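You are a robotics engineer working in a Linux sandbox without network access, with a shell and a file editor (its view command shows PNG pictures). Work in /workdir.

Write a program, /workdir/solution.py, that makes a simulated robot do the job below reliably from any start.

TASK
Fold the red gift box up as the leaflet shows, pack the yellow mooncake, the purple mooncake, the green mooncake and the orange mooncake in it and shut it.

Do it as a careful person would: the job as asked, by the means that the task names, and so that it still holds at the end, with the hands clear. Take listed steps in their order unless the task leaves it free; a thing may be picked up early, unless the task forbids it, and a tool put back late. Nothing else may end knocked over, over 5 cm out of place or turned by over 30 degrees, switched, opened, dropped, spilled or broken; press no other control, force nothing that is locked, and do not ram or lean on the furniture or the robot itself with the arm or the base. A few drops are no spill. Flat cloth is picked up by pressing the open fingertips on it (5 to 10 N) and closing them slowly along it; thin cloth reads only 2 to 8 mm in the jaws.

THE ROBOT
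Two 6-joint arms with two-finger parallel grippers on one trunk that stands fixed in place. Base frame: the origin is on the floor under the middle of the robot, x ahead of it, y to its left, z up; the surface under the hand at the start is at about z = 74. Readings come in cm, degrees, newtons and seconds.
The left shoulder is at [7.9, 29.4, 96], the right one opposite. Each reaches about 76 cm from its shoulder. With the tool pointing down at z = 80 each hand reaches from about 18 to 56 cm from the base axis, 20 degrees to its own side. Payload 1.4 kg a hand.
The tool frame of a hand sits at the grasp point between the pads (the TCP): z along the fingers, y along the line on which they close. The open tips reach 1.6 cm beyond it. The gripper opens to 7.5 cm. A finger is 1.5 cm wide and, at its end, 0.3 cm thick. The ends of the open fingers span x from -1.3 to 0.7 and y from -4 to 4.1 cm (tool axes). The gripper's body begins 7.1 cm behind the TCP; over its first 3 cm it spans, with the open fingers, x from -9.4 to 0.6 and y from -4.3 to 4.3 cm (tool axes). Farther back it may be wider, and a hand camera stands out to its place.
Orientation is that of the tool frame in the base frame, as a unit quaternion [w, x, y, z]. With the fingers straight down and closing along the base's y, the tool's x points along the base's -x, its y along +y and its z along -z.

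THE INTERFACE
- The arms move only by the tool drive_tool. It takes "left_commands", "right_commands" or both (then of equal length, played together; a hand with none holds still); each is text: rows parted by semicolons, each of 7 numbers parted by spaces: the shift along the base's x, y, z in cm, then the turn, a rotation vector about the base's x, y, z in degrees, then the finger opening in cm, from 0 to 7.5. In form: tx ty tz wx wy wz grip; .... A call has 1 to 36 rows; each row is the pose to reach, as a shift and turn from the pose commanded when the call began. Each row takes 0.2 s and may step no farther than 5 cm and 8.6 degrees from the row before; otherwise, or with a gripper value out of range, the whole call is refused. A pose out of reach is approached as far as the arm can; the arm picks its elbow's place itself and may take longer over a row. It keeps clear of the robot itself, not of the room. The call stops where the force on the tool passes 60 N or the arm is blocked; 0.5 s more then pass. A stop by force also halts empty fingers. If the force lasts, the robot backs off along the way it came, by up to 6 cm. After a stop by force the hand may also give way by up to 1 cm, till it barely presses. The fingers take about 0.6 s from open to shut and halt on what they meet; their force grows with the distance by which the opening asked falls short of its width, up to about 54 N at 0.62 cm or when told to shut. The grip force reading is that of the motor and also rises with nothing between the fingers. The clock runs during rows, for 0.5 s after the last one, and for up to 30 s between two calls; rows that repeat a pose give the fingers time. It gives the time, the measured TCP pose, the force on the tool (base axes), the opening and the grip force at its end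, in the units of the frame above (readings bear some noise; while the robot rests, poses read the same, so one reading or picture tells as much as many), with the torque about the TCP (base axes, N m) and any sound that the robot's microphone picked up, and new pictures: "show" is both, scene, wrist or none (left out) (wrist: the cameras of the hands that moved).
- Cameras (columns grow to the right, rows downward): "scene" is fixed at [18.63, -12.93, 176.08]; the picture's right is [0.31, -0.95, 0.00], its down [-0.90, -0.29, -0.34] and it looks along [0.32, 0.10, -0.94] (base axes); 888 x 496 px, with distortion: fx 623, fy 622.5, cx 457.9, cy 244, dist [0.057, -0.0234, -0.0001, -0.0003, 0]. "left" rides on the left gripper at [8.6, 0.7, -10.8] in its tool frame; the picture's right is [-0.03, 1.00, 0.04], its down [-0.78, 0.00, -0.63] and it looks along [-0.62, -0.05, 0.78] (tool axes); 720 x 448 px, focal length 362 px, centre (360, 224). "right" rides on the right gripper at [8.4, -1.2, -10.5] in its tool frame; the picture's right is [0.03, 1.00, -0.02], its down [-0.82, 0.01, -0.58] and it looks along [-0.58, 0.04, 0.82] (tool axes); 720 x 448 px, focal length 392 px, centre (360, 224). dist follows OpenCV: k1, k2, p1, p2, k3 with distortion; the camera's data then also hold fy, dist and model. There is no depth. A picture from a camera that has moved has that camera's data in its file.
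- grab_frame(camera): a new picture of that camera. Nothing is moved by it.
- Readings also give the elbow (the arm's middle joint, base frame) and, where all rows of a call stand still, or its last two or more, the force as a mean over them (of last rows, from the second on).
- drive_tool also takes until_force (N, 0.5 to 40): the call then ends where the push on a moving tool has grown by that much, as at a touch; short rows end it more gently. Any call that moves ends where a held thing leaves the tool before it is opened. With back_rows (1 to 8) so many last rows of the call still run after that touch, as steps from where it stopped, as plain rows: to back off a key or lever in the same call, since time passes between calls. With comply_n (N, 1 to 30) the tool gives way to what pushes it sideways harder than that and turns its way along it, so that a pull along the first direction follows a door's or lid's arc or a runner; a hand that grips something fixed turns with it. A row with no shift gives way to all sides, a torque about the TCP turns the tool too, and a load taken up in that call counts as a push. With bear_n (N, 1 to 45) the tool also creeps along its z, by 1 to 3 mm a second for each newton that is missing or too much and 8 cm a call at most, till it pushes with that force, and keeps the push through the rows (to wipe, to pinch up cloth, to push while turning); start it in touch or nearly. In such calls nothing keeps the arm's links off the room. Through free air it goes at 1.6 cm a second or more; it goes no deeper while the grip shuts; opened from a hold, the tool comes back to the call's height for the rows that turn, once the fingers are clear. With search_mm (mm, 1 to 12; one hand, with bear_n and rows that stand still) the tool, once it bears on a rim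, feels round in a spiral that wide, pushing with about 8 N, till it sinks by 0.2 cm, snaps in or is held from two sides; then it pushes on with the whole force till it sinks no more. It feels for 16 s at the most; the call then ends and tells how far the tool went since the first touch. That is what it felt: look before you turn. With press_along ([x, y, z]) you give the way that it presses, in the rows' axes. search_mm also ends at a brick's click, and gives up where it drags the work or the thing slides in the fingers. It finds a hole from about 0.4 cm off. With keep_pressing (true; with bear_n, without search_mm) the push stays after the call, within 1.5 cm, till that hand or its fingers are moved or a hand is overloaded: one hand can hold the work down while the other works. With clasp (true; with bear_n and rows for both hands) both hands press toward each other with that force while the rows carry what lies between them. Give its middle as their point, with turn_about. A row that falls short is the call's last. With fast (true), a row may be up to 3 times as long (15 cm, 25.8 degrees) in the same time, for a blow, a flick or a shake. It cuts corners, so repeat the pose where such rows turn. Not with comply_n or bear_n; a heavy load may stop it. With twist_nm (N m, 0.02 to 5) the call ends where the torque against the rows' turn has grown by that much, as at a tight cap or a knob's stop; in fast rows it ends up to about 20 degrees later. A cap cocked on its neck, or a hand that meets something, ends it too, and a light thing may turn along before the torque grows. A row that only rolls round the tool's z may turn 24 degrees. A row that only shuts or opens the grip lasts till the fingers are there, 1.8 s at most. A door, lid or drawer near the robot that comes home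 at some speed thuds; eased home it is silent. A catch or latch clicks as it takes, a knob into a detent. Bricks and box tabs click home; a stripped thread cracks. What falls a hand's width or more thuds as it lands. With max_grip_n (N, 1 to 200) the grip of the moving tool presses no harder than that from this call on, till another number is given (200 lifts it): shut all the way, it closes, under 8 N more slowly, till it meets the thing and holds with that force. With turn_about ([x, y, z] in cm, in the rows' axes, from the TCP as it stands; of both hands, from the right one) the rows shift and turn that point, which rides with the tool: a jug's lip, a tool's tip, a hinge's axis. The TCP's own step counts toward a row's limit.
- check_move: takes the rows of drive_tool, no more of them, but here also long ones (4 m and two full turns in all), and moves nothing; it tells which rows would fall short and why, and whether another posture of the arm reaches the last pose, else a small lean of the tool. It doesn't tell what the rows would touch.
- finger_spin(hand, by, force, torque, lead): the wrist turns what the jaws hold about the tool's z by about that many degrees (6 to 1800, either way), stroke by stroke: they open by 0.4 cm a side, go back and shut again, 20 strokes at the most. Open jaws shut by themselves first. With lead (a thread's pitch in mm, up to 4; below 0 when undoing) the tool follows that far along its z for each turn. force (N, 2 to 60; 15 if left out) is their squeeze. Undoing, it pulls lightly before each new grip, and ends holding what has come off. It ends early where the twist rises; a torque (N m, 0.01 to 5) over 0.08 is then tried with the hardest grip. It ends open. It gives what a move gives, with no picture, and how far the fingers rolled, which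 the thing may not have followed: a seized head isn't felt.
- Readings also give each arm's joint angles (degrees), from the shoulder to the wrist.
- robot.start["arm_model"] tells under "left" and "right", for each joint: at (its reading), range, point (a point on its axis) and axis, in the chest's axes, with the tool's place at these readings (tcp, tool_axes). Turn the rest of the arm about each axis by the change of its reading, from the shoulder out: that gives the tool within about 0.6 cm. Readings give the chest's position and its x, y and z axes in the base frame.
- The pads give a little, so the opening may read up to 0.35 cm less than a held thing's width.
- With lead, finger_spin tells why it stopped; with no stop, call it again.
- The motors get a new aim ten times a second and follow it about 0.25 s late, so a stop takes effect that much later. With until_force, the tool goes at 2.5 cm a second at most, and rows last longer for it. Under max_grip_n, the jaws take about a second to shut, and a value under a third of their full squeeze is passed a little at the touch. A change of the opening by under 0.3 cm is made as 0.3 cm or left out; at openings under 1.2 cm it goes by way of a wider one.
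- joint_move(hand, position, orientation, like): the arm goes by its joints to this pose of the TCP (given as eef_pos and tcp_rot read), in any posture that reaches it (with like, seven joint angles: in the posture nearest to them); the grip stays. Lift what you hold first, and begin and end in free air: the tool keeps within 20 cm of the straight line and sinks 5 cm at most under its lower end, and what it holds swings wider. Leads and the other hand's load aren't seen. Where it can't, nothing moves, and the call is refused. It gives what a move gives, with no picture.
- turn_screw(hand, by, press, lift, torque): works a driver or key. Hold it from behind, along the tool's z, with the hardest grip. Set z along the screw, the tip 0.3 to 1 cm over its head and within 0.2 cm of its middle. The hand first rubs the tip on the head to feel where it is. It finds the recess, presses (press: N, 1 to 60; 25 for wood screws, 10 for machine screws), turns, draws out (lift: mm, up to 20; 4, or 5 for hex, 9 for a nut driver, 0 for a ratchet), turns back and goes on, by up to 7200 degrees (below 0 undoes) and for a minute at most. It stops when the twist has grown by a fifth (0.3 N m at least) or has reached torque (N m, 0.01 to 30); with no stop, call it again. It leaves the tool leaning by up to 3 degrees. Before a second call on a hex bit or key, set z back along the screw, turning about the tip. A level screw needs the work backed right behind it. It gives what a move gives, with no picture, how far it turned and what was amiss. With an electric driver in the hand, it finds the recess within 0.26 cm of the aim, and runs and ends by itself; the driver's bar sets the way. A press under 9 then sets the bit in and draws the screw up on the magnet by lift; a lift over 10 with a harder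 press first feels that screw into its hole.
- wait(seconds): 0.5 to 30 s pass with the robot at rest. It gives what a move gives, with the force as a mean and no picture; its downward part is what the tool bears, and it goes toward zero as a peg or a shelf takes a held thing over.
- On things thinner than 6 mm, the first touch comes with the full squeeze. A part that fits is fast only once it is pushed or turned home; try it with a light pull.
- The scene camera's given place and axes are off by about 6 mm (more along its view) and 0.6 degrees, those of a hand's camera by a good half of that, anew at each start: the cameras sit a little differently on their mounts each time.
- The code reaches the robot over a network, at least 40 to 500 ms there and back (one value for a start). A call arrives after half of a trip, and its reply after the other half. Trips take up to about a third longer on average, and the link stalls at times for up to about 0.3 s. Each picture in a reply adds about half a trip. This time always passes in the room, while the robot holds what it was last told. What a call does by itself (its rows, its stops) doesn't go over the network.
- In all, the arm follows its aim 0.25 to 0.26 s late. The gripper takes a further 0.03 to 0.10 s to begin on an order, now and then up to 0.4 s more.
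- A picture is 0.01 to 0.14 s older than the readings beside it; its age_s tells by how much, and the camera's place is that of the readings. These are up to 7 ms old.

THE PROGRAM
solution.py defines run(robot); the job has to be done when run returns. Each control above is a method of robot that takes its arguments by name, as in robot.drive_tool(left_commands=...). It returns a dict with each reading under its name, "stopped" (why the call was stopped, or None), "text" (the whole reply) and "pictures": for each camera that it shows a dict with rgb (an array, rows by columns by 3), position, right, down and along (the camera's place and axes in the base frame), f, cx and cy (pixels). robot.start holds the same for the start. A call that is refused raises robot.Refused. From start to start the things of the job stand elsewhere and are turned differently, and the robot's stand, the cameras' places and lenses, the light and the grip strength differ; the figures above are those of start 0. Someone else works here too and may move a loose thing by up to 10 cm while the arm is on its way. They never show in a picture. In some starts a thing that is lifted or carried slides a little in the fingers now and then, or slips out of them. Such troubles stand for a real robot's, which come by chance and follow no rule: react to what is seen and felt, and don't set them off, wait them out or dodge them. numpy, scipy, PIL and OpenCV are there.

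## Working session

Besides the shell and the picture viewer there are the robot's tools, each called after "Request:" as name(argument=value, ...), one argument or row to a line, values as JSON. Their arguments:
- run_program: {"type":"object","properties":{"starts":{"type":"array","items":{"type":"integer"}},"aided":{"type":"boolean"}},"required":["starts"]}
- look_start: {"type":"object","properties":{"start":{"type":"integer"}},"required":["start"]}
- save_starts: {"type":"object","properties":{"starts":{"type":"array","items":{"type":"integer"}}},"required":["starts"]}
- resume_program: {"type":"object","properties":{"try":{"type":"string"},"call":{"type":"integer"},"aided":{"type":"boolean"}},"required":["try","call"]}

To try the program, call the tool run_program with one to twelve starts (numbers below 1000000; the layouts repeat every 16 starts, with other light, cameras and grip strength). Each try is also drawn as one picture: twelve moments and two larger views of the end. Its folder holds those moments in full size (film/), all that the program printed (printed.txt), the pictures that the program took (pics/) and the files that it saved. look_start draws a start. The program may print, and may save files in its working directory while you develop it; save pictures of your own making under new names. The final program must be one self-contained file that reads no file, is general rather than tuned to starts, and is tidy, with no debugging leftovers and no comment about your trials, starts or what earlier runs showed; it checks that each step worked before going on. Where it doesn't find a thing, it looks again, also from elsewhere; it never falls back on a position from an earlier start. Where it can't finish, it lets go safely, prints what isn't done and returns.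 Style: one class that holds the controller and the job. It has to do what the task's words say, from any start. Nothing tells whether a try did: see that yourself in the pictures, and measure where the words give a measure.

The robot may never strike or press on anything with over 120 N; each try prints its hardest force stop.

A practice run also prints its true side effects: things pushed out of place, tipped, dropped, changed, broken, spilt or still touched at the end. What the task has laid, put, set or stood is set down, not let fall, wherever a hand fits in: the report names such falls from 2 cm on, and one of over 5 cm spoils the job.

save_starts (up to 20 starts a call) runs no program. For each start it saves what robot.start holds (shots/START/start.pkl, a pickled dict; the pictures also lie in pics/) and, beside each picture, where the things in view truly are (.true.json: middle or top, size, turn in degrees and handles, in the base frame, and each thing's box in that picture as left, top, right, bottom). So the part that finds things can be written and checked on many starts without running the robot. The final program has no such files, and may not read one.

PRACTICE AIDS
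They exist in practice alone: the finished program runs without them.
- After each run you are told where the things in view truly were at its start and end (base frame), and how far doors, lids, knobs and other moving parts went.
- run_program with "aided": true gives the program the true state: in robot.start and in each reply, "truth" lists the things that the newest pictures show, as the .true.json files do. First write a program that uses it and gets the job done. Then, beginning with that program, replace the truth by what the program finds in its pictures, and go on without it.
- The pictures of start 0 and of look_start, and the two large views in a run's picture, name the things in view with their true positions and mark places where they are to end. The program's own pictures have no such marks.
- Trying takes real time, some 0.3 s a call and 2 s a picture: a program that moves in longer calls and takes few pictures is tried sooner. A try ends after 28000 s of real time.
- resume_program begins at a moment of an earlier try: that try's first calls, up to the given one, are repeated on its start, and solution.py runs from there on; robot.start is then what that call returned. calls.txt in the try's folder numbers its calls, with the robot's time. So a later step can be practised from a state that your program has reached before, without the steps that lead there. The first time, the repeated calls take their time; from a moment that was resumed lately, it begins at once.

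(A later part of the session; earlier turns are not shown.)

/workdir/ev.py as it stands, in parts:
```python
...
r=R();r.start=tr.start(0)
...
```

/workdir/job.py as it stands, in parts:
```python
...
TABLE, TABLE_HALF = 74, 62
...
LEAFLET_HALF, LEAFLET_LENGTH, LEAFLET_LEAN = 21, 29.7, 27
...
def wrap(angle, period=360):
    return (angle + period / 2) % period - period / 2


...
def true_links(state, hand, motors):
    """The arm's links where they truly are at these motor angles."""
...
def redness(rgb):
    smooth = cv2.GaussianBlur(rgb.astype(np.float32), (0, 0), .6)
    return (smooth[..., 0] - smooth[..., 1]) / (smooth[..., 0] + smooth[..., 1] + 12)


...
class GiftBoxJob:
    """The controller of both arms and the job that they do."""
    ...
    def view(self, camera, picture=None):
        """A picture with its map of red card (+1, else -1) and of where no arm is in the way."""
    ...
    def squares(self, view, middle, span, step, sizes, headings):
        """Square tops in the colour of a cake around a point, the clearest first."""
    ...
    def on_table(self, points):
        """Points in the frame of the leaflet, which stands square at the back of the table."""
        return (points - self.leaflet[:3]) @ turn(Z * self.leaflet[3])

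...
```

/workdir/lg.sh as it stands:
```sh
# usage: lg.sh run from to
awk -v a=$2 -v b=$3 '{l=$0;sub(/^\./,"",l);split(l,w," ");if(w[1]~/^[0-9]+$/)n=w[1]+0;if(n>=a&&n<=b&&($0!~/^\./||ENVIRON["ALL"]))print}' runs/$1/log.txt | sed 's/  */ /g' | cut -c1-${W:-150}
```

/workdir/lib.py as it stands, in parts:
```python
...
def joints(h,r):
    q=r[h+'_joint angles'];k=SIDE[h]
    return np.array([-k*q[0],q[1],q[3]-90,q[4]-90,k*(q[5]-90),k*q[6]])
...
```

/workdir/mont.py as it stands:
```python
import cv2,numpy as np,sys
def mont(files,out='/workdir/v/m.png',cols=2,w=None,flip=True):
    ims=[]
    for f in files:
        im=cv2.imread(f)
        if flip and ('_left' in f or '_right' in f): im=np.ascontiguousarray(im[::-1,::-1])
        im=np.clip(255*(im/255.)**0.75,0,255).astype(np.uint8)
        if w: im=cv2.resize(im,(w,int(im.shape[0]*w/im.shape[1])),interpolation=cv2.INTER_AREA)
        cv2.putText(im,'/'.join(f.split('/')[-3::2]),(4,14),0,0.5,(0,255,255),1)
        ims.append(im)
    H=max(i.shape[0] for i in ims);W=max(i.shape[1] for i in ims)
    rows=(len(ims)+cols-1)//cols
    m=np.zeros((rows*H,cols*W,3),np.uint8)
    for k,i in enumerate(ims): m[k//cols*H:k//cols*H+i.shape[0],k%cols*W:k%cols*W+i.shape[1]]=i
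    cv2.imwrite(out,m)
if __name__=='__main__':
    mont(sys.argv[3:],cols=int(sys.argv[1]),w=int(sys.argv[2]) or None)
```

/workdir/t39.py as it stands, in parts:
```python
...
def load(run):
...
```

```bash
cd /workdir && cat > t41.py <<'EOF'
import sys,glob,re
for n in sys.argv[1:]:
  for d in sorted(glob.glob('runs/%s*/log.txt'%n)):
    o=[];cur=None
    for l in open(d):
        w=l.split()
        if l.startswith('--'): aim=''.join(x[0] for x in w[3:] if x.isalpha() and x[:5]!='AGAIN')
        if len(w)>3 and w[1]=='lever':
            cur=cur or dict(w=[],a=0);cur['w'].append(float(re.search(r' w(\S+)',l)[1]))
            for m in re.finditer(r' (fw|[lr]iw|[lr]lw)=(\d+)',l): cur['a']=max(cur['a'],int(m[2]))
        elif cur and 'OBS' in l: o.append('%s %.1f %d'%(aim,min(cur['w']),cur['a']));cur=None
    print(d[5:16],' | '.join(o)[:200])
EOF
python3 t41.py 126 112; W=150 ALL=1 sh lg.sh 126_start45 96 108; grep -n "def \|^# ---" src/b_see.py | cut -c1-150
```

```text
126_start33 liw 6.3 46 | bw 5.4 60 | fw 5.9 0 | fw 6.7 38 | riw 6.3 50
126_start34 bw 5.4 52 | fw 6.6 46
126_start35 bw 5.3 60 | fw 6.9 41 | liw 6.3 48 | riw 6.3 50
126_start36 
126_start37 bw 5.2 50 | fw 5.8 0 | fw 5.8 0 | fw 5.9 3 | fw 6.1 0 | fw 5.8 5 | fw 6.0 24 | fw 6.0 0 | fw 6.1 13 | fw 6.4 15
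126_start38 bw 5.5 55 | fw 7.0 42 | liw 6.2 47 | riw 6.0 46
126_start39 bw 5.2 51 | fw 6.0 9 | fw 5.8 12 | liw 5.8 48 | riw 6.0 52
126_start41 bw 5.4 56 | fw 6.8 44 | liw 6.0 48 | riw 5.9 48
126_start44 
126_start45 
126_start46 bw 5.2 52 | fw 5.9 35 | liw 5.9 48 | riw 5.8 52
126_start47 bw 5.3 50 | fw 5.8 0 | fw 5.9 12 | liw 6.1 49 | riw 6.0 48
. 96 travel r 15.1,25.9,10.9 e -0.1,-0.1,-0.0 w7.5 
 97 MEAS gre d12.1 NONE
. 98 travel l 27.4,12.4,10.9 e 0.5,0.1,-0.1 w7.5 
 99 MEAS pur d23.8 NONE
.100 travel l 31.8,18.5,11.0 e 0.1,0.2,-0.0 w7.5 
 101 MEAS pur d23.8 NONE
.102 travel l 25.4,7.4,10.9 e 0.1,-0.2,-0.1 w7.5 
 103 MEAS pur d28.2 NONE
.104 travel l 30.7,13.1,11.1 e 0.1,0.1,0.1 w7.5 
 105 MEAS pur d28.2 NONE
.107 travel r -9.7,26.8,11.2 e -0.2,-0.0,0.2 w7.5 
 108 MEAS yel d0.9 0.69 err 0.8,0.2 y2 sz0.0 h37
12:    def __init__(self, robot):
42:    def take(self, reading):
46:    def read_tcp(self, hand):
50:    def motors(self, hand):
54:    def width(self, hand):
57:    def angle(self, panel):
60:    def body(self, hand, motors=None, grip=None):
71:    def camera_pose(self, state, view):
83:    def view(self, camera, picture=None):
109:    def cake_spheres(self):
114:    def outline(self, view, pose, frames):
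135:        def hits(rays):
151:    def find_edges(view, pixel, normal, reach):
164:    def find_shading(view, pixel, normal):
172:    def camera_slopes(self, view):
184:    def fit(self, views, slopes, state, reaches):
218:    def agreement(self, views, state):
239:    def observe(self, *cameras, views=(), otherwise=None):
251:        def rate(state):
255:        def settle(state):
288:    def forget(self, part, value, spread):
294:    def expect(self, angles=None, slide=.5, spread=12):
301:    def find_blank(self, views, headings):
319:    def find_fingertips(self, views):
325:        def expected(state):
351:    def find_leaflet(self, views):
370:    def squares(self, view, middle, span, step, sizes, headings):
```

```bash
cd /workdir && cat t38.py | cut -c1-240; cat > t42.py <<'EOF'
from job import *
import sys,glob,pickle,os
np.set_printoptions(suppress=True,precision=1,linewidth=200)
for d in sorted(glob.glob('runs/%s*'%sys.argv[1])):
    W={};aim={};a=''
    for l in open(d+'/log.txt'):
        w=l.split()
        if l.startswith('--'): a=''.join(x[0] for x in w[3:] if x.isalpha() and x[:5]!='AGAIN')
        if len(w)>3 and w[1]=='lever': W[int(w[0])]=float(re.search(r' w(\S+)',l)[1]),max([int(m[2]) for m in re.finditer(r' (fw|[lr]iw|[lr]lw)=(\d+)',l)]+[0]);aim[int(w[0])]=a
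    ats=sorted(int(f[2:-4]) for f in os.listdir(d) if f.startswith('at'))
    o=[];last=-9;best=0;k=0
    for l in list(open(d+'/joints.txt'))+['9999 lever left']:
        w=l.split();n=int(w[0])
        if w[1]!='lever': continue
        if n>last+4:
            if len(o)>3 and re.match(sys.argv[2],aim[last]) and k<3: print(d[-2:],aim[last],best,'|',' '.join(o));k+=1
            o=[];best=0
            if n==9999: break
            st=pickle.load(open(d+'/at%03d.pkl'%max(x for x in ats if x<n),'rb'))['state'];pw=7.5
        last=n;h=w[2];v=np.array(w[3:],float);best=max(best,W[n][1])
        if v[20]>-20: continue
        t=[np.degrees(np.arcsin(true_links(st,h,m)[3][1][2,1])) for m in (v[:6],v[6:12])]
        if not o: sg=-np.sign(t[0]);pw=W[n][0]
        if abs(t[0])<7: o.append('%.1f:%.1f'%(sg*t[0],sg*t[1]) if not o or abs(t[0]-pt)>.05 else '[%.1f]'%W[n][0])
        pt=t[0]
EOF
python3 t42.py 126 fw | cut -c1-200; echo; python3 t42.py 126 '[lrb]' | cut -c1-170 | head -18
```

```text
from sim import *
import sys,pickle,glob
def go(run,lo,hi,who):
    s=Sim();cps=sorted(int(f[-7:-4]) for f in glob.glob('runs/%s/at???.pkl'%run));L={}
    for l in open('runs/%s/log.txt'%run):
        w=l.lstrip('.').split()
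        if w and w[0].isdigit(): L[int(w[0])]=' '.join(x for x in w if re.match(r'w\d|fw=|.iw=|.lw=',x))
    for l in open('runs/%s/joints.txt'%run):
        w=l.split();n=int(w[0])
        if lo<=n<=hi and w[1]==who:
            c=[c for c in cps if c<n] or cps[:1];s.state=pickle.load(open('runs/%s/at%03d.pkl'%(run,c[-1]),'rb'))['state']
            v=np.array(w[3:],float);o=[]
            for m in (v[:6],v[6:12]):
                at,ax=s.tip(w[2],m);o+=['%5.1f z%.2f'%(np.degrees(np.arcsin(-ax[2,1])),at[2])]
            print(n,'aim',o[0],'read',o[1],L[n])
go(sys.argv[1],int(sys.argv[2]),int(sys.argv[3]),sys.argv[4])
33 fw 0 | -4.0:-5.0 -3.5:-4.5 -3.0:-3.8 -2.5:-2.7 -2.0:-2.0 [7.1] [6.8] -1.5:-1.0 [6.4] [6.4] -1.0:-0.6 -0.5:0.2 [6.0]
33 fw 38 | -4.0:-4.1 -3.5:-3.3 -3.0:-2.1 [7.2] -2.5:-1.5 [7.0] -2.0:-1.4 -1.5:-1.0 [7.0] -1.0:-0.3 [7.0] -0.5:0.6 [6.9]
34 fw 46 | -4.0:-3.2 -3.5:-3.0 -3.0:-2.5 -2.5:-1.8 [7.4] [7.4] -2.0:-1.6 -1.5:-1.3 -1.0:-1.1 [7.3] -0.5:-0.9 0.0:-0.7 0.5:-0.2 [7.3] 1.0:0.0 [7.3]
35 fw 41 | -4.0:-3.7 -3.5:-3.1 -3.0:-1.8 [7.3] [7.3] -2.5:-1.4 -2.0:-1.2 -1.5:-0.6 [7.3] [7.3] -1.0:-0.3 -0.5:0.2 [7.3]
37 fw 0 | -4.0:-3.1 -3.5:-2.9 -3.0:-2.1 [7.1] [6.8] [6.5] [6.2] -2.5:-1.0 -2.0:-0.6 -1.5:0.7 [5.9]
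37 fw 0 | -4.0:-3.4 -3.5:-3.0 -3.0:-2.1 [7.1] [6.8] -2.5:-1.0 [6.5] [6.2] -2.0:-0.7 -1.5:0.4 [5.8]
37 fw 3 | -4.0:-3.2 -3.5:-3.1 -3.0:-2.2 -2.5:-1.1 [7.3] [7.3] [7.3] -2.0:-1.0 -1.5:-0.7 [7.3] -1.0:0.1 [7.3]
38 fw 42 | -4.0:-3.9 -3.5:-3.4 -3.0:-2.7 -2.5:-2.3 -2.0:-1.6 [7.5] [7.5] -1.5:-1.4 -1.0:0.1 [7.5] [7.5] [7.4]
39 fw 9 | -4.0:-4.2 -3.5:-3.5 -3.0:-2.8 -2.5:-1.8 [7.1] [6.9] [6.7] -2.0:-0.9 -1.5:-0.8 -1.0:-0.3 [6.4] -0.5:-0.0 [6.4]
39 fw 12 | -4.0:-3.5 -3.5:-2.9 -3.0:-2.3 -2.5:-1.4 [7.2] [7.0] [7.0] -2.0:-0.7 -1.5:-0.8 -1.0:-0.4 [7.0] -0.5:0.5 [7.0]
41 fw 44 | -4.0:-3.9 -3.5:-3.6 -3.0:-2.4 -2.5:-1.4 [7.3] [7.3] -2.0:-1.2 -1.5:-1.1 [7.3] -1.0:-0.6 [7.3] -0.5:-0.6 -0.0:-0.5 0.5:0.2 [7.3]
46 fw 35 | -4.0:-4.2 -3.5:-3.7 -3.0:-2.6 -2.5:-2.2 [7.3] -2.0:-1.7 [7.1] -1.5:-1.5 -1.0:-1.2 -0.5:-0.5 [7.1] [7.1] -0.0:-0.4 0.5:-0.1 [7.1]
47 fw 0 | -4.0:-3.5 -3.5:-3.0 -3.0:-2.1 [7.2] -2.5:-1.2 [6.8] [6.5] [6.2] -2.0:-0.1 [5.9]
47 fw 12 | -4.0:-4.0 -3.5:-3.5 -3.0:-2.7 -2.5:-1.9 [7.2] [7.0] -2.0:-1.2 -1.5:-1.2 [7.0] -1.0:-0.8 -0.5:0.2 [7.0] [7.0]

33 liw 46 | -4.0:-4.1 -3.5:-3.7 -3.0:-2.9 -2.5:-2.4 -2.0:-2.1 [7.2] -1.5:-2.1 -1.0:-1.9 -0.5:-0.5 [6.9] [6.7] [6.7] 0.0:-0.6 0.5:-0.6 1.0:-0.3 1.5:0.4 [6.6]
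33 bw 60 | -4.0:-3.1 -3.5:-2.8 -3.0:-2.3 -2.5:-2.1 [6.8] -2.0:-1.7 [6.5] -1.5:-1.6 -1.0:-1.4 -0.5:-1.3 -0.0:-0.6 [6.4] [6.4] 0.5:-0.5 1.0:-0.0 [6.4]
33 riw 50 | -4.0:-2.9 -3.5:-2.3 -3.0:-1.4 [7.2] [7.0] -2.5:-1.1 [7.0] -2.0:-0.4 [6.9] -1.5:-0.2 -1.0:0.4 [6.9]
34 bw 52 | -4.0:-3.1 -3.5:-3.0 -3.0:-2.6 -2.5:-2.3 -2.0:-1.9 [6.7] -1.5:-1.7 -1.0:-1.5 [6.3] -0.5:-0.6 [6.0] [5.9] 0.0:-0.5 0.5:-0.4 1.0:0.5 [5.9]
35 bw 60 | -4.0:-2.2 -3.5:-2.0 [6.6] -3.0:-1.6 [6.3] -2.5:-1.4 -2.0:-1.2 -1.5:-0.9 [6.3] -1.0:0.4 [6.3] [6.3]
35 liw 48 | -4.0:-3.0 -3.5:-2.8 -3.0:-2.4 -2.5:-1.8 [7.3] [7.1] -2.0:-1.6 -1.5:-1.2 [6.7] -1.0:-1.1 -0.5:-0.8 -0.0:-0.6 [6.7] [6.7]
35 riw 50 | -4.0:-2.2 -3.5:-2.1 [7.2] -3.0:-1.7 [6.9] -2.5:-1.3 -2.0:-1.0 [6.7] -1.5:-0.8 -1.0:-0.1 [6.7] [6.7]
37 bw 50 | -4.0:-3.6 -3.5:-3.3 -3.0:-2.2 [6.8] -2.5:-1.8 -2.0:-1.6 [6.5] -1.5:-1.3 -1.0:-1.1 [6.5] -0.5:-0.7 [6.5] 0.0:-0.2 [6.5]
38 bw 55 | -4.0:-3.8 -3.5:-3.3 -3.0:-2.2 [6.6] [6.3] -2.5:-1.6 -2.0:-1.2 -1.5:-0.7 [6.2] [6.2] -1.0:-0.5 -0.5:0.6 [6.2]
38 liw 47 | -4.0:-2.9 -3.5:-2.7 -3.0:-2.2 [7.2] -2.5:-1.9 -2.0:-1.6 [7.0] -1.5:-1.4 -1.0:-1.2 [6.5] -0.5:-1.2 0.0:-1.1 0.5:-0.9 1.0:-0.4 [6.5] [6.5]
38 riw 46 | -4.0:-2.6 -3.5:-2.3 -3.0:-1.6 [7.2] [6.9] -2.5:-1.3 -2.0:-0.8 [6.7] -1.5:-0.6 [6.3] -1.0:-0.6 -0.5:0.1 [6.3]
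39 bw 51 | -4.0:-3.0 -3.5:-1.9 [6.6] [6.2] -3.0:-1.5 -2.5:-1.1 [6.1] -2.0:-0.9 -1.5:-0.8 -1.0:-0.4 [6.0] -0.5:1.0 [6.0]
39 liw 48 | -4.0:-3.2 -3.5:-2.9 -3.0:-1.5 [7.2] [6.9] [6.6] -2.5:-1.3 -2.0:-0.9 -1.5:-0.3 [6.3] [6.3]
39 riw 52 | -4.0:-2.7 -3.5:-2.5 -3.0:-2.1 [7.2] -2.5:-1.8 -2.0:-1.6 [6.9] -1.5:-1.5 -1.0:-0.4 [6.8] [6.8] -0.5:0.8 [6.8]
41 bw 56 | -4.0:-2.3 -3.5:-1.9 [6.8] -3.0:-1.6 [6.5] -2.5:-1.5 -2.0:-1.2 -1.5:-1.0 [6.2] -1.0:-0.8 -0.5:-0.1 [6.1] [6.1]
41 liw 48 | -4.0:-2.9 -3.5:-2.7 -3.0:-1.8 [7.2] [7.0] -2.5:-1.4 -2.0:-1.0 [6.9] -1.5:-0.7 -1.0:-0.6 [6.2] -0.5:-0.4 0.0:-0.3 0.5:0.1 [6.2]
41 riw 48 | -4.0:-2.5 -3.5:-2.4 -3.0:-2.0 [7.2] -2.5:-1.6 [7.0] -2.0:-1.4 -1.5:-1.0 [6.6] -1.0:-1.0 -0.5:-0.7 [6.4] 0.0:-0.5 0.5:-0.3 1.0:0.3 [6.4]
46 bw 52 | -4.0:-2.9 -3.5:-2.4 -3.0:-1.3 [6.7] [6.4] -2.5:-1.3 -2.0:-0.8 [6.1] -1.5:-0.6 [5.9] -1.0:-0.4 -0.5:0.3 [5.9]
```

```bash
cd /workdir && grep -h MEAS runs/126_start45/log.txt | grep -v NONE | cut -c1-70; echo; grep -H MEAS runs/126_*/log.txt runs/102_*/log.txt | grep -v NONE | awk '{d=substr($5,2)+0; split($8,e,","); if (e[1]^2+e[2]^2>1.2) print}' | cut -c6-100 | head; sed -n 12,41p src/b_see.py; sed -n 83,113p src/b_see.py; sed -n '370,$p' src/b_see.py
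```

```text
  30 MEAS pur d1.0 0.71 err 0.7,0.6 y-1 sz0.1 h317
  33 MEAS gre d0.8 0.72 err 0.9,0.0 y0 sz-0.0 h94
  36 MEAS ora d0.6 0.70 err 0.7,0.2 y0 sz-0.0 h22
  53 MEAS ora d4.0 0.57 err -0.0,0.1 y-1 sz-0.1 h22
  59 MEAS ora d0.1 0.71 err 0.7,0.4 y1 sz-0.0 h22
  65 MEAS ora d0.8 0.69 err 0.3,0.5 y0 sz0.1 h22
  81 MEAS ora d0.5 0.70 err 0.6,0.7 y-0 sz0.1 h21
 108 MEAS yel d0.9 0.69 err 0.8,0.2 y2 sz0.0 h37
 114 MEAS yel d0.9 0.64 err 0.8,-0.2 y0 sz0.0 h37

126_start33/log.txt:  27 MEAS pur d0.3 0.66 err 1.5,-0.6 y-2 sz0.2 h280
126_start33/log.txt:  33 MEAS ora d0.6 0.70 err 1.2,-0.1 y-1 sz0.2 h24
126_start33/log.txt: 192 MEAS pur d1.6 0.66 err 1.7,-0.0 y1 sz0.2 h287
126_start33/log.txt: 215 MEAS pur d0.4 0.72 err 1.1,0.1 y-1 sz0.2 h287
126_start33/log.txt: 867 MEAS gre d0.7 0.59 err 0.4,-1.1 y1 sz0.1 h120
126_start34/log.txt:  27 MEAS pur d0.6 0.74 err -0.9,0.7 y1 sz0.1 h282
126_start34/log.txt:  46 MEAS pur d1.2 0.74 err -1.0,0.7 y0 sz0.1 h283
126_start34/log.txt:  63 MEAS pur d0.6 0.75 err -0.8,1.1 y-0 sz0.2 h287
126_start34/log.txt:  84 MEAS pur d1.1 0.74 err -0.2,1.2 y-0 sz0.2 h288
126_start35/log.txt:  32 MEAS pur d0.8 0.65 err 1.6,-0.5 y-0 sz0.1 h276
    def __init__(self, robot):
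        self.robot = robot
        self.reading = robot.start
        self.state = np.zeros(len(FIRST_SPREAD))
        self.state[2] = TABLE
        self.doubt = np.diag(FIRST_SPREAD ** 2)
        self.commanded = {hand: self.read_tcp(hand) for hand in SIDE}
        self.aim = {hand: self.motors(hand) for hand in SIDE}
        self.grip = dict.fromkeys(SIDE, 7.5)
        self.push = {hand: np.zeros(3) for hand in SIDE}
        self.contact = {hand: np.zeros(3) for hand in SIDE}     # where the hand bears its downward push
        self.drag = {hand: np.zeros(6) for hand in SIDE}
        self.trim = {hand: np.zeros(6) for hand in SIDE}
        self.adrift = set()
        self.idle = set(SIDE)
        self.holding = set()
        self.red_level = {}
        self.leaflet = None
        self.table_front = None
        self.cake_size = 5.5
        self.sizes_seen = []
        self.cakes = {}
        self.packed = set()
        self.carried = {}
        self.first = 'left'
        self.clicks = 0
        self.locked = set()

    # ------------------------------------------------------------------------ readings

    def view(self, camera, picture=None):
        """A picture with its map of red card (+1, else -1) and of where no arm is in the way."""
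        picture = picture or self.robot.grab_frame(camera=camera)['pictures'][camera]
        red = redness(picture['rgb'])
        if camera not in self.red_level and (red > .33).mean() > (.005 if camera == 'scene' else .04):
            self.red_level[camera] = np.median(red[red > .33])
        red = np.clip((red - self.red_level.get(camera, .43) + .1) / .06, -1, 1).astype(np.float32)
        shade = np.log(cv2.GaussianBlur(picture['rgb'][..., 0].astype(np.float32), (0, 0), .9) + 20)
        view = View(camera, picture, self.motors(camera) if camera in SIDE else None, red, shade, np.ones_like(red))
        pose = self.camera_pose(self.state, view)
        arms = np.vstack([self.body(hand) for hand in SIDE if hand != camera])
        for spheres, share in ((self.cake_spheres(), .01), (arms, 0)):
            depths = (spheres[:, :3] - pose[0]) @ pose[1][:, 2]
            for pixel, depth, radius in zip(project(picture, pose, spheres[:, :3]), depths, spheres[:, 3]):
                if depth > radius + 1:
                    cv2.circle(view.free, pixel.astype(int).tolist(), int(picture['f'] * (radius + .8) / depth), share, -1)
        if camera in SIDE:
            tip, axes = true_links(self.state, camera, view.motors)[3]
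            finger = np.array([[.8, -.2, .3], [.8, .6, .3], [-1, -.2, .3], [-9, -.2, -5.6], [.8, -.2, -9],
                               [.8, 2.9, -6], [.8, 2.9, -9], [-9, 2.9, -6]]) + Y * self.width(camera) / 2
            palm = np.array([[x, y, z] for x in (-9, .8) for y in (-4.8, 4.8) for z in (-6.7, -14)])
            for part in (finger, finger * (1, -1, 1), palm):
                hull = cv2.convexHull(project(picture, pose, part @ axes.T + tip).astype(np.int32))
                cv2.fillConvexPoly(view.free, hull, 0)
        return view

    def cake_spheres(self):
        spots = [(*(cake[:3] + turn(Z * cake[3]) @ (x, y, 1.2)), 1.3) for cake in self.cakes.values()
                 for x in (-1.9, 0, 1.9) for y in (-1.9, 0, 1.9)]
        return np.array(spots).reshape(-1, 4)

    def squares(self, view, middle, span, step, sizes, headings):
        """Square tops in the colour of a cake around a point, the clearest first."""
        pose, found = self.camera_pose(self.state, view), []
        image = np.log(view.picture['rgb'].astype(np.float32) + 15)
        grid = np.moveaxis(np.mgrid[-span:span:step, -span:span:step], 0, -1)
        length, margin = 2 * int(2.2 / step) + 1, max(1.5, .17 / step)
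        for heading in headings:
            points = middle + grid @ turn(Z * heading)[:, :2].T
            pixels = project(view.picture, pose, points + CAKE_HEIGHT * Z)
            top = sample(image, pixels)
            shown = (sample(view.free, pixels) > 0) & ((points - pose[0]) @ pose[1][:, 2] > 5)
            shown = cv2.blur(shown.astype(np.float32), (int(6 / step),) * 2) > .85
            bands = cv2.blur(top, (length, 1)), cv2.blur(top, (1, length))
            for size in sizes:
                inner, outer = (np.array([np.roll(band, k * round(size / 2 / step + out), axis)
                                          for axis, band in enumerate(bands) for k in (1, -1)]) for out in (-margin, margin))
                edges = np.minimum(np.linalg.norm(inner - outer, axis=-1), 1)
                blotches = np.linalg.norm(inner - inner.mean(0), axis=-1).mean(0)
                score = (1.6 * edges.min(0) + .4 * edges.mean(0) - 2 * blotches) * shown
                for i, j in np.argwhere((score > .28) & (score == cv2.dilate(score, np.ones((length, length))))):
                    colour = np.exp(np.median(inner[:, i, j], 0)) - 15
                    hue, saturation, _ = cv2.cvtColor(colour[None, None], cv2.COLOR_RGB2HSV)[0, 0]
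                    stands_out = (inner - outer)[:, i, j, 0].min() > .03
                    if (70 < hue < 340 and saturation > .2) or (14 < hue <= 70 and saturation > .45 and stands_out):
                        found.append(Square(score[i, j], np.r_[points[i, j], heading], size, hue))
        found.sort(key=lambda square: -square.score)
        return [square for i, square in enumerate(found)
                if all(np.linalg.norm(square.place[:2] - other.place[:2]) > 4 for other in found[:i])]
```

```bash
cd /workdir && grep -n -A6 "^def redness" src/*.py | cut -c1-170; cat > t43.py <<'EOF'
from job import *
import glob
for d in sorted(glob.glob('runs/126*')+glob.glob('runs/102*')):
    o=[]
    for cam in ('left','right','scene'):
        H=[]
        for f in sorted(glob.glob(d+'/pics/*%s.png'%cam))[:4]:
            im=cv2.imread(f)[...,::-1];m=redness(im)>.33
            if m.mean()>.005:
                c=np.median(im[m],0).astype(np.float32);H.append(cv2.cvtColor(c[None,None],cv2.COLOR_RGB2HSV)[0,0])
        o.append('%3d/%.2f'%(np.median([wrap(h[0]) for h in H]),np.median([h[1] for h in H])) if H else '-')
    hs={}
    for l in open(d+'/log.txt'):
        m=re.search(r'MEAS (\w+) .* h(\d+)',l)
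        if m: hs.setdefault(m[1],[]).append(int(m[2]))
    print(d[5:],*o,*['%s %d-%d'%(k,min(v),max(v)) for k,v in sorted(hs.items())])
EOF
python3 t43.py; ls runs/126_start44/pics | grep png | tail -8 | tr '\n' ' '; python3 mont.py 2 560 runs/126_start44/pics/142_right.png runs/126_start44/pics/149_right.png
```

```text
src/a_head.py:300:def redness(rgb):
src/a_head.py-301-    smooth = cv2.GaussianBlur(rgb.astype(np.float32), (0, 0), .6)
src/a_head.py-302-    return (smooth[..., 0] - smooth[..., 1]) / (smooth[..., 0] + smooth[..., 1] + 12)
src/a_head.py-303-
src/a_head.py-304-
src/a_head.py-305-WORLD = np.zeros(4)
src/a_head.py-306-SIDE_WALL = ('outer wall', 'wall top', 'inner wall')
102_start1   6/0.69   7/0.75   2/0.70 gre 94-109 ora 18-21 pur 296-306 yel 36-37
102_start10  -3/0.65   1/0.65   1/0.61 gre 96-109 ora 18-20 pur 269-282 yel 45-46
102_start12   2/0.61   3/0.66   5/0.68 gre 103-115 ora 24-24 pur 288-310 yel 38-40
102_start13   1/0.65   9/0.80   4/0.65 gre 96-106 ora 23-24 pur 286-292 yel 36-37
102_start14  10/0.74   7/0.68   2/0.67 gre 115-119 ora 22-24 pur 282-312 yel 41-42
102_start15   6/0.71   0/0.65  -1/0.66 gre 83-101 ora 24-26 pur 300-309 yel 40-41
102_start2   0/0.68  -4/0.68  -1/0.67 gre 120-124 ora 26-26 pur 284-302 yel 41-43
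102_start3   6/0.66   7/0.68   7/0.70 gre 99-108 ora 19-19 pur 290-318 yel 35-38
102_start5   4/0.67  10/0.79   8/0.79 gre 104-111 ora 22-25 pur 300-300 yel 40-40
102_start6  11/0.83  10/0.80   9/0.70 gre 92-102 ora 24-25 pur 296-311 yel 36-37
102_start7   0/0.65   7/0.73  -1/0.61 gre 96-121 ora 25-27 pur 289-340 yel 45-45
102_start9   2/0.67   7/0.71   2/0.59 gre 80-97 ora 25-28 pur 282-291 yel 33-33
126_start33   4/0.69   3/0.63   0/0.65 gre 111-122 ora 22-24 pur 280-287 yel 38-45
126_start34  12/0.73  11/0.70   8/0.69 gre 108-117 ora 29-29 pur 282-288 yel 46-47
126_start35   5/0.69   5/0.67   1/0.61 gre 126-129 ora 24-25 pur 275-281 yel 44-47
126_start36   0/0.61   1/0.68   0/0.64 gre 124-128 ora 28-29 pur 277-287 yel 46-46
126_start37   1/0.67   3/0.64   1/0.63 gre 108-115 ora 22-22 pur 286-286 yel 39-39
126_start38   0/0.69   4/0.70  -2/0.65 gre 97-115 ora 22-24 pur 300-308 yel 43-45
126_start39  14/0.76   6/0.69   8/0.74 gre 99-112 ora 30-31 pur 279-291 yel 47-49
126_start41   9/0.72   8/0.72  11/0.78 gre 99-115 ora 23-25 pur 287-294 yel 39-39
126_start44   6/0.69   9/0.76   4/0.69 gre 112-112 ora 23-23 pur 328-334 yel 39-39
126_start45   7/0.75   7/0.74   0/0.68 gre 94-94 ora 21-22 pur 317-317 yel 37-37
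126_start46   6/0.64   5/0.73   8/0.75 gre 101-106 ora 24-25 pur 274-294 yel 46-47
126_start47   3/0.66   4/0.70   7/0.75 gre 86-112 ora 22-24 pur 301-305 yel 39-40
118_right.png 124_right.png 126_right.png 133_right.png 135_right.png 140_right.png 142_right.png 149_right.png 
```

View /workdir/v/m.png

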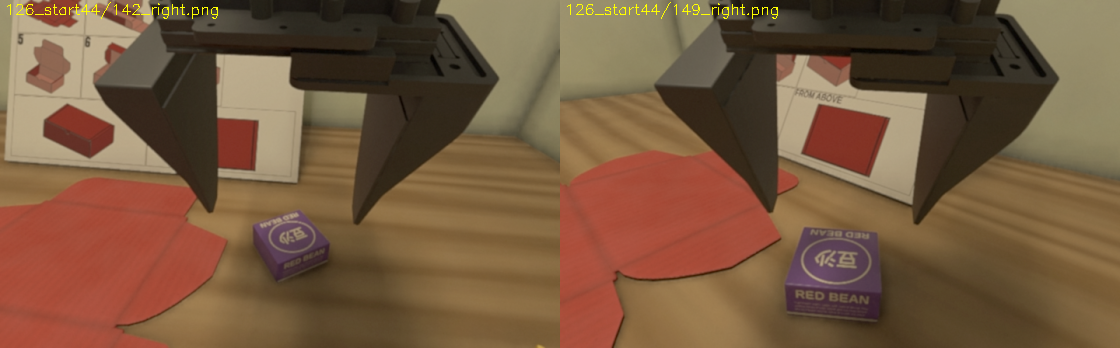

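```bash
cd /workdir && sed -n 239,300p src/b_see.py; grep -n "View = \|Square = \|^SURE\|^SPRING\|^FLOOR_X\|^WALL\|^FLAP\|^CARD\|^LID_Y\|^EAR_Y\|^RIDGE" src/a_head.py; grep -n -A5 "^def sample" src/a_head.py; cat ed.py
```

```text
    def observe(self, *cameras, views=(), otherwise=None):
        """Looks through the cameras and updates the estimate; tells the share of the outline that fits.

        `otherwise` gives the crease angles that are to be expected if the last step has failed."""
        views = list(views) + [self.view(camera) for camera in cameras]
        for view in views:
            self.forget(JITTER[view.camera], 0, JITTER_SPREAD)
            if view.camera in SIDE:
                self.doubt[ARM[view.camera], ARM[view.camera]] += np.eye(15) * .03 ** 2
        slopes = [self.camera_slopes(view) for view in views]
        spread = np.sqrt(np.diag(self.doubt))

        def rate(state):
            score, share = self.agreement(views, state)
            return score - 4 * np.log1p(((state - self.state)[:20] / spread[:20]) ** 2 / 2).sum(), share

        def settle(state):
            state = self.fit(views, slopes, state, (40, 28, 18, 12, 8))[0]
            scatter = {}
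            for i in 4 + np.flatnonzero(spread[4:20] > 3):
                angles = np.arange(*TRAVEL.get(NAMES[i - 3].split()[-1], (0, 126)), 3.)
                angles = angles[np.abs(angles - self.state[i]) < (200 if spread[i] > LOOSE else 18)]
                trials = np.tile(state, (len(angles) + 1, 1))
                trials[1:, i] = angles
                scores = np.array([rate(trial)[0] for trial in trials])
                state = trials[scores.argmax()]
                if spread[i] > LOOSE or abs(state[i] - self.state[i]) > LOOSE:
                    scatter[i] = np.sqrt(np.average((trials[:, i] - state[i]) ** 2, weights=np.exp((scores - scores.max()) / 3)) + 4)
            state, known = self.fit(views, slopes, state, (8, 5, 4, 4))
            return (*rate(state), state, known, scatter)

        best = settle(self.state)
        if otherwise:
            best = max(best, settle(self.bent(otherwise)), key=lambda result: result[0])
        for stray in np.vstack([np.eye(4)[[0, 1, 3]] * size for size in (1.5, -1.5, 3.5, -3.5)]):
            if best[1] > .72:
                break
            guess = self.state.copy()
            guess[:4] += stray * np.maximum(spread[:4], (1, 1, 0, 4))
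            best = max(best, settle(guess), key=lambda result: result[0])
        if best[1] > SURE:
            before, self.state, self.doubt = self.state, best[2], np.linalg.inv(best[3])
            for i, scatter in best[4].items():
                if scatter > LOOSE:
                    self.forget(i, before[i], max(spread[i], 8))
                elif scatter ** 2 < self.doubt[i, i]:
                    self.forget(i, self.state[i], scatter)
        return best[1]

    def forget(self, part, value, spread):
        part = np.r_[part]
        self.state[part] = value
        self.doubt[part, :] = self.doubt[:, part] = 0
        self.doubt[part, part] = np.square(spread)

    def expect(self, angles=None, slide=.5, spread=12):
        """After a touch the box may have slid, and these creases should stand near these angles."""
        stirred = [(4 if abs(self.angle(name)) > 8 else name == 'lid') * (name not in self.locked) for name in CREASE]
        self.doubt[:20, :20] += np.diag([slide, slide, 0, 4 * slide, *stirred]) ** 2
        for name, angle in (angles or {}).items():
            self.forget(CREASE[name], angle, spread)

151:CARD = .3
152:FLOOR_X, FLOOR_Y, WALL = 6.4, 9.8, 6.3
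153:EAR_Y, EAR, WALL_TOP, FLAP = 9.5, 6., .7, 13.1
154:LID_Y, LID, WING, TUCK = 8.76, 12.5, 5.35, 5.8
155:RIDGE = FLOOR_X + WALL + LID
156:SPRING = .022       # N cm for each cm of a crease and each degree beyond its angle of rest
309:SURE = .5       # the share of the expected outline that has to be found
296:def sample(image, pixels):
297-    return cv2.remap(image, pixels.astype(np.float32), None, cv2.INTER_LINEAR)
298-
299-
300-def redness(rgb):
301-    smooth = cv2.GaussianBlur(rgb.astype(np.float32), (0, 0), .6)
def rep(f,a,b):
    f=f if '.' in f else 'src/'+{'a':'a_head','b':'b_see','c':'c_move','d':'d_job','e':'e_cake','f':'f_main'}[f]+'.py'
    s=open(f).read();assert s.count(a)==1,(f,a,s.count(a));open(f,'w').write(s.replace(a,b))
def fn(f,name,b):
    import re
    f=f if '.' in f else 'src/'+{'a':'a_head','b':'b_see','c':'c_move','d':'d_job','e':'e_cake','f':'f_main'}[f]+'.py'
    s=open(f).read();m=re.search(r'^    def %s\(.*?\n(?=\n*(    def |    @|    # ---|\S|\Z))'%name,s,re.S|re.M);assert m,name
    open(f,'w').write(s[:m.start()]+b.strip('\n')+'\n'*bool(b)+s[m.end()+(not b):])
```

```bash
cd /workdir && grep -n "^TRAVEL\|^View\|^Square\|^LOOSE" src/*.py | cut -c1-200; sed -n 1,12p so.py | cut -c1-250; cat > t44.py <<'EOF'
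import os;os.environ['OMP_NUM_THREADS']='1'
from job import *
import glob,pickle,tr,sys
from multiprocessing import Pool
class R: pass
def load(d,n):
    o=pickle.load(open(d+'/obs%03d.pkl'%n,'rb'));r=R();r.start=o['reading'];s=GiftBoxJob(r)
    a=pickle.load(open(d+'/at%03d.pkl'%n,'rb'));T=a.pop('T');s.__dict__.update(a);s.red_level={}
    return s,[s.view(c,dict(p,rgb=cv2.imdecode(p['rgb'],1))) for c,p in o['views']]
def one(d):
    n=int(re.search(r'make_room\(\) from call (\d+)',open(d+'/log.txt').read())[1]);s,(v,)=load(d,n)
    T={k[:3]:np.array(e['centre']) for k,e in pickle.load(open(sorted(glob.glob(d+'/at0[0-2]?.pkl'))[-1],'rb'))['T'].items() if 'cake' in k};tp={};fp=[]
    for q in s.squares(v,np.array([40,0,s.state[2]]),75,.35,[5.4],range(0,90,15)):
        back,side,_=s.on_table(q.place[:3])
        if not(s.table_front-10<back<25*(abs(side)>LEAFLET_HALF+12) and abs(side)<TABLE_HALF): continue
        k=min(T,key=lambda k:np.linalg.norm(T[k][:2]-q.place[:2]))
        if np.linalg.norm(T[k][:2]-q.place[:2])<3: tp.setdefault(k,'%.2f'%q.score)
        else: fp.append('%.2f/%d'%(q.score,q.hue))
    return ' '.join([d[5:],*['%s %s'%(k[0],tp.get(k,'--')) for k in sorted(T)],'| FP',str(len(fp)),*fp[:4]])
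if __name__=='__main__':
    for l in Pool(2).map(one,sorted(glob.glob('runs/126*')+glob.glob('runs/102*')),1): print(l)
EOF
python3 t44.py 2>&1 | tail -24; grep MEAS runs/126_start33/log.txt | awk '{printf "%s %s %s %s; ", $1,$3,$4,$5}' | cut -c1-1500
```

```text
src/a_head.py:308:TRAVEL = {'ear': (-75, 126), 'lid': (0, 94), 'flap': (0, 106)}      # where other than 0 to 126
src/a_head.py:310:LOOSE = 6       # a crease angle in more doubt than this is searched for over its whole range
src/b_see.py:1:View = namedtuple('View', 'camera picture motors red shade free')
src/b_see.py:2:Square = namedtuple('Square', 'score place size hue')
"show saved observations (run.start:call ...) with the estimate drawn (prefix - : no drawing)"
from ev import *
ims=[]
for a in sys.argv[1:]:
    m=re.match(r'(-?)(\d+)\.(\d+):(\d+)(\w*)',a);s,d,V=load('runs/%s_start%s/obs%03d.pkl'%(m[2],m[3],int(m[4])))
    if not m[1]: s.observe(views=V)
    for v in V:
        if m[5] and v.camera[0] not in m[5]: continue
        pose=s.camera_pose(s.state,v);im=v.picture['rgb'][...,::-1].copy();im=(255*(im/255.)**.75).astype(np.uint8)
        k=2.5 if v.camera=='scene' else 1;c=project(v.picture,pose,s.state[:3]+(4,0,4)) if k>1 else np.array([360,224.])
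        M=np.array([[k,0,360-k*c[0]],[0,k,224-k*c[1]]]);im=cv2.warpAffine(im,M,(720,448),flags=cv2.INTER_CUBIC)
        if not m[1]:
102_start1 g -- o 0.91 p 0.72 y -- | FP 1 0.30/25
102_start10 g 0.86 o 1.21 p -- y -- | FP 0
102_start12 g 0.47 o 0.91 p -- y 1.08 | FP 0
102_start13 g 0.51 o 0.86 p -- y 1.22 | FP 0
102_start14 g 0.64 o 0.71 p 0.85 y 0.56 | FP 0
102_start15 g -- o 0.54 p -- y 1.12 | FP 0
102_start2 g -- o -- p 0.73 y 0.79 | FP 1 0.29/28
102_start3 g 0.82 o 0.78 p -- y 1.05 | FP 1 0.30/24
102_start5 g -- o 0.96 p 0.88 y 0.61 | FP 1 0.29/21
102_start6 g 0.43 o -- p 0.83 y 1.26 | FP 0
102_start7 g 0.65 o 0.83 p 0.71 y 0.77 | FP 2 0.39/34 0.30/28
102_start9 g 0.72 o 0.73 p 0.85 y 0.41 | FP 0
126_start33 g 0.42 o 0.95 p 1.02 y -- | FP 0
126_start34 g 0.84 o 0.62 p 1.08 y 0.98 | FP 1 0.38/32
126_start35 g 0.88 o 1.12 p -- y 1.21 | FP 0
126_start36 g 0.53 o -- p -- y 1.02 | FP 0
126_start37 g 0.76 o -- p 0.56 y 0.55 | FP 1 0.65/84
126_start38 g 0.44 o 0.84 p 0.59 y 0.72 | FP 0
126_start39 g 0.56 o -- p 0.63 y 1.06 | FP 0
126_start41 g 0.91 o 1.25 p 1.19 y 0.82 | FP 0
126_start44 g 0.90 o 1.02 p -- y -- | FP 0
126_start45 g 0.52 o 0.76 p -- y 0.92 | FP 0
126_start46 g 0.85 o -- p -- y -- | FP 2 0.34/25 0.29/23
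126_start47 g -- o 1.16 p -- y 0.91 | FP 0
27 pur d0.3 0.66; 30 gre d0.4 0.60; 33 ora d0.6 0.70; 38 pur d6.8 NONE; 40 pur d6.8 NONE; 42 pur d14.8 NONE; 44 pur d14.8 NONE; 46 pur d22.1 NONE; 48 pur d22.1 NONE; 50 pur d16.0 NONE; 52 pur d16.0 NONE; 54 pur d5.9 NONE; 56 pur d5.9 NONE; 58 pur d12.1 NONE; 60 pur d12.1 NONE; 62 ora d9.6 NONE; 64 ora d9.6 NONE; 66 ora d6.5 NONE; 68 ora d6.5 NONE; 70 ora d17.5 NONE; 72 ora d17.5 NONE; 74 pur d23.3 NONE; 76 pur d23.3 NONE; 78 pur d24.2 NONE; 80 pur d24.2 NONE; 82 ora d16.9 NONE; 84 ora d16.9 NONE; 89 yel d23.8 NONE; 91 yel d23.8 NONE; 93 gre d30.3 NONE; 95 gre d30.3 NONE; 97 yel d29.6 NONE; 99 yel d29.6 NONE; 101 yel d20.9 NONE; 103 yel d20.9 NONE; 106 yel d0.2 0.60; 114 gre d0.8 0.59; 120 gre d0.9 0.71; 128 gre d0.9 0.59; 133 gre d0.6 0.71; 148 yel d11.5 NONE; 150 yel d11.5 NONE; 152 gre d1.8 0.59; 156 gre d0.9 0.59; 162 gre d1.0 0.64; 186 gre d0.3 0.59; 192 pur d1.6 0.66; 195 pur d1.7 0.71; 215 pur d0.4 0.72; 723 ora d1.2 0.69; 729 ora d0.7 0.66; 758 yel d0.6 0.59; 764 yel d1.0 NONE; 766 yel d1.0 0.61; 772 yel d0.8 0.49; 802 yel d0.8 0.65; 808 yel d1.0 0.60; 836 pur d1.1 0.72; 840 pur d0.9 0.73; 867 gre d0.7 0.59; 871 gre d1.1 0.63; 
```

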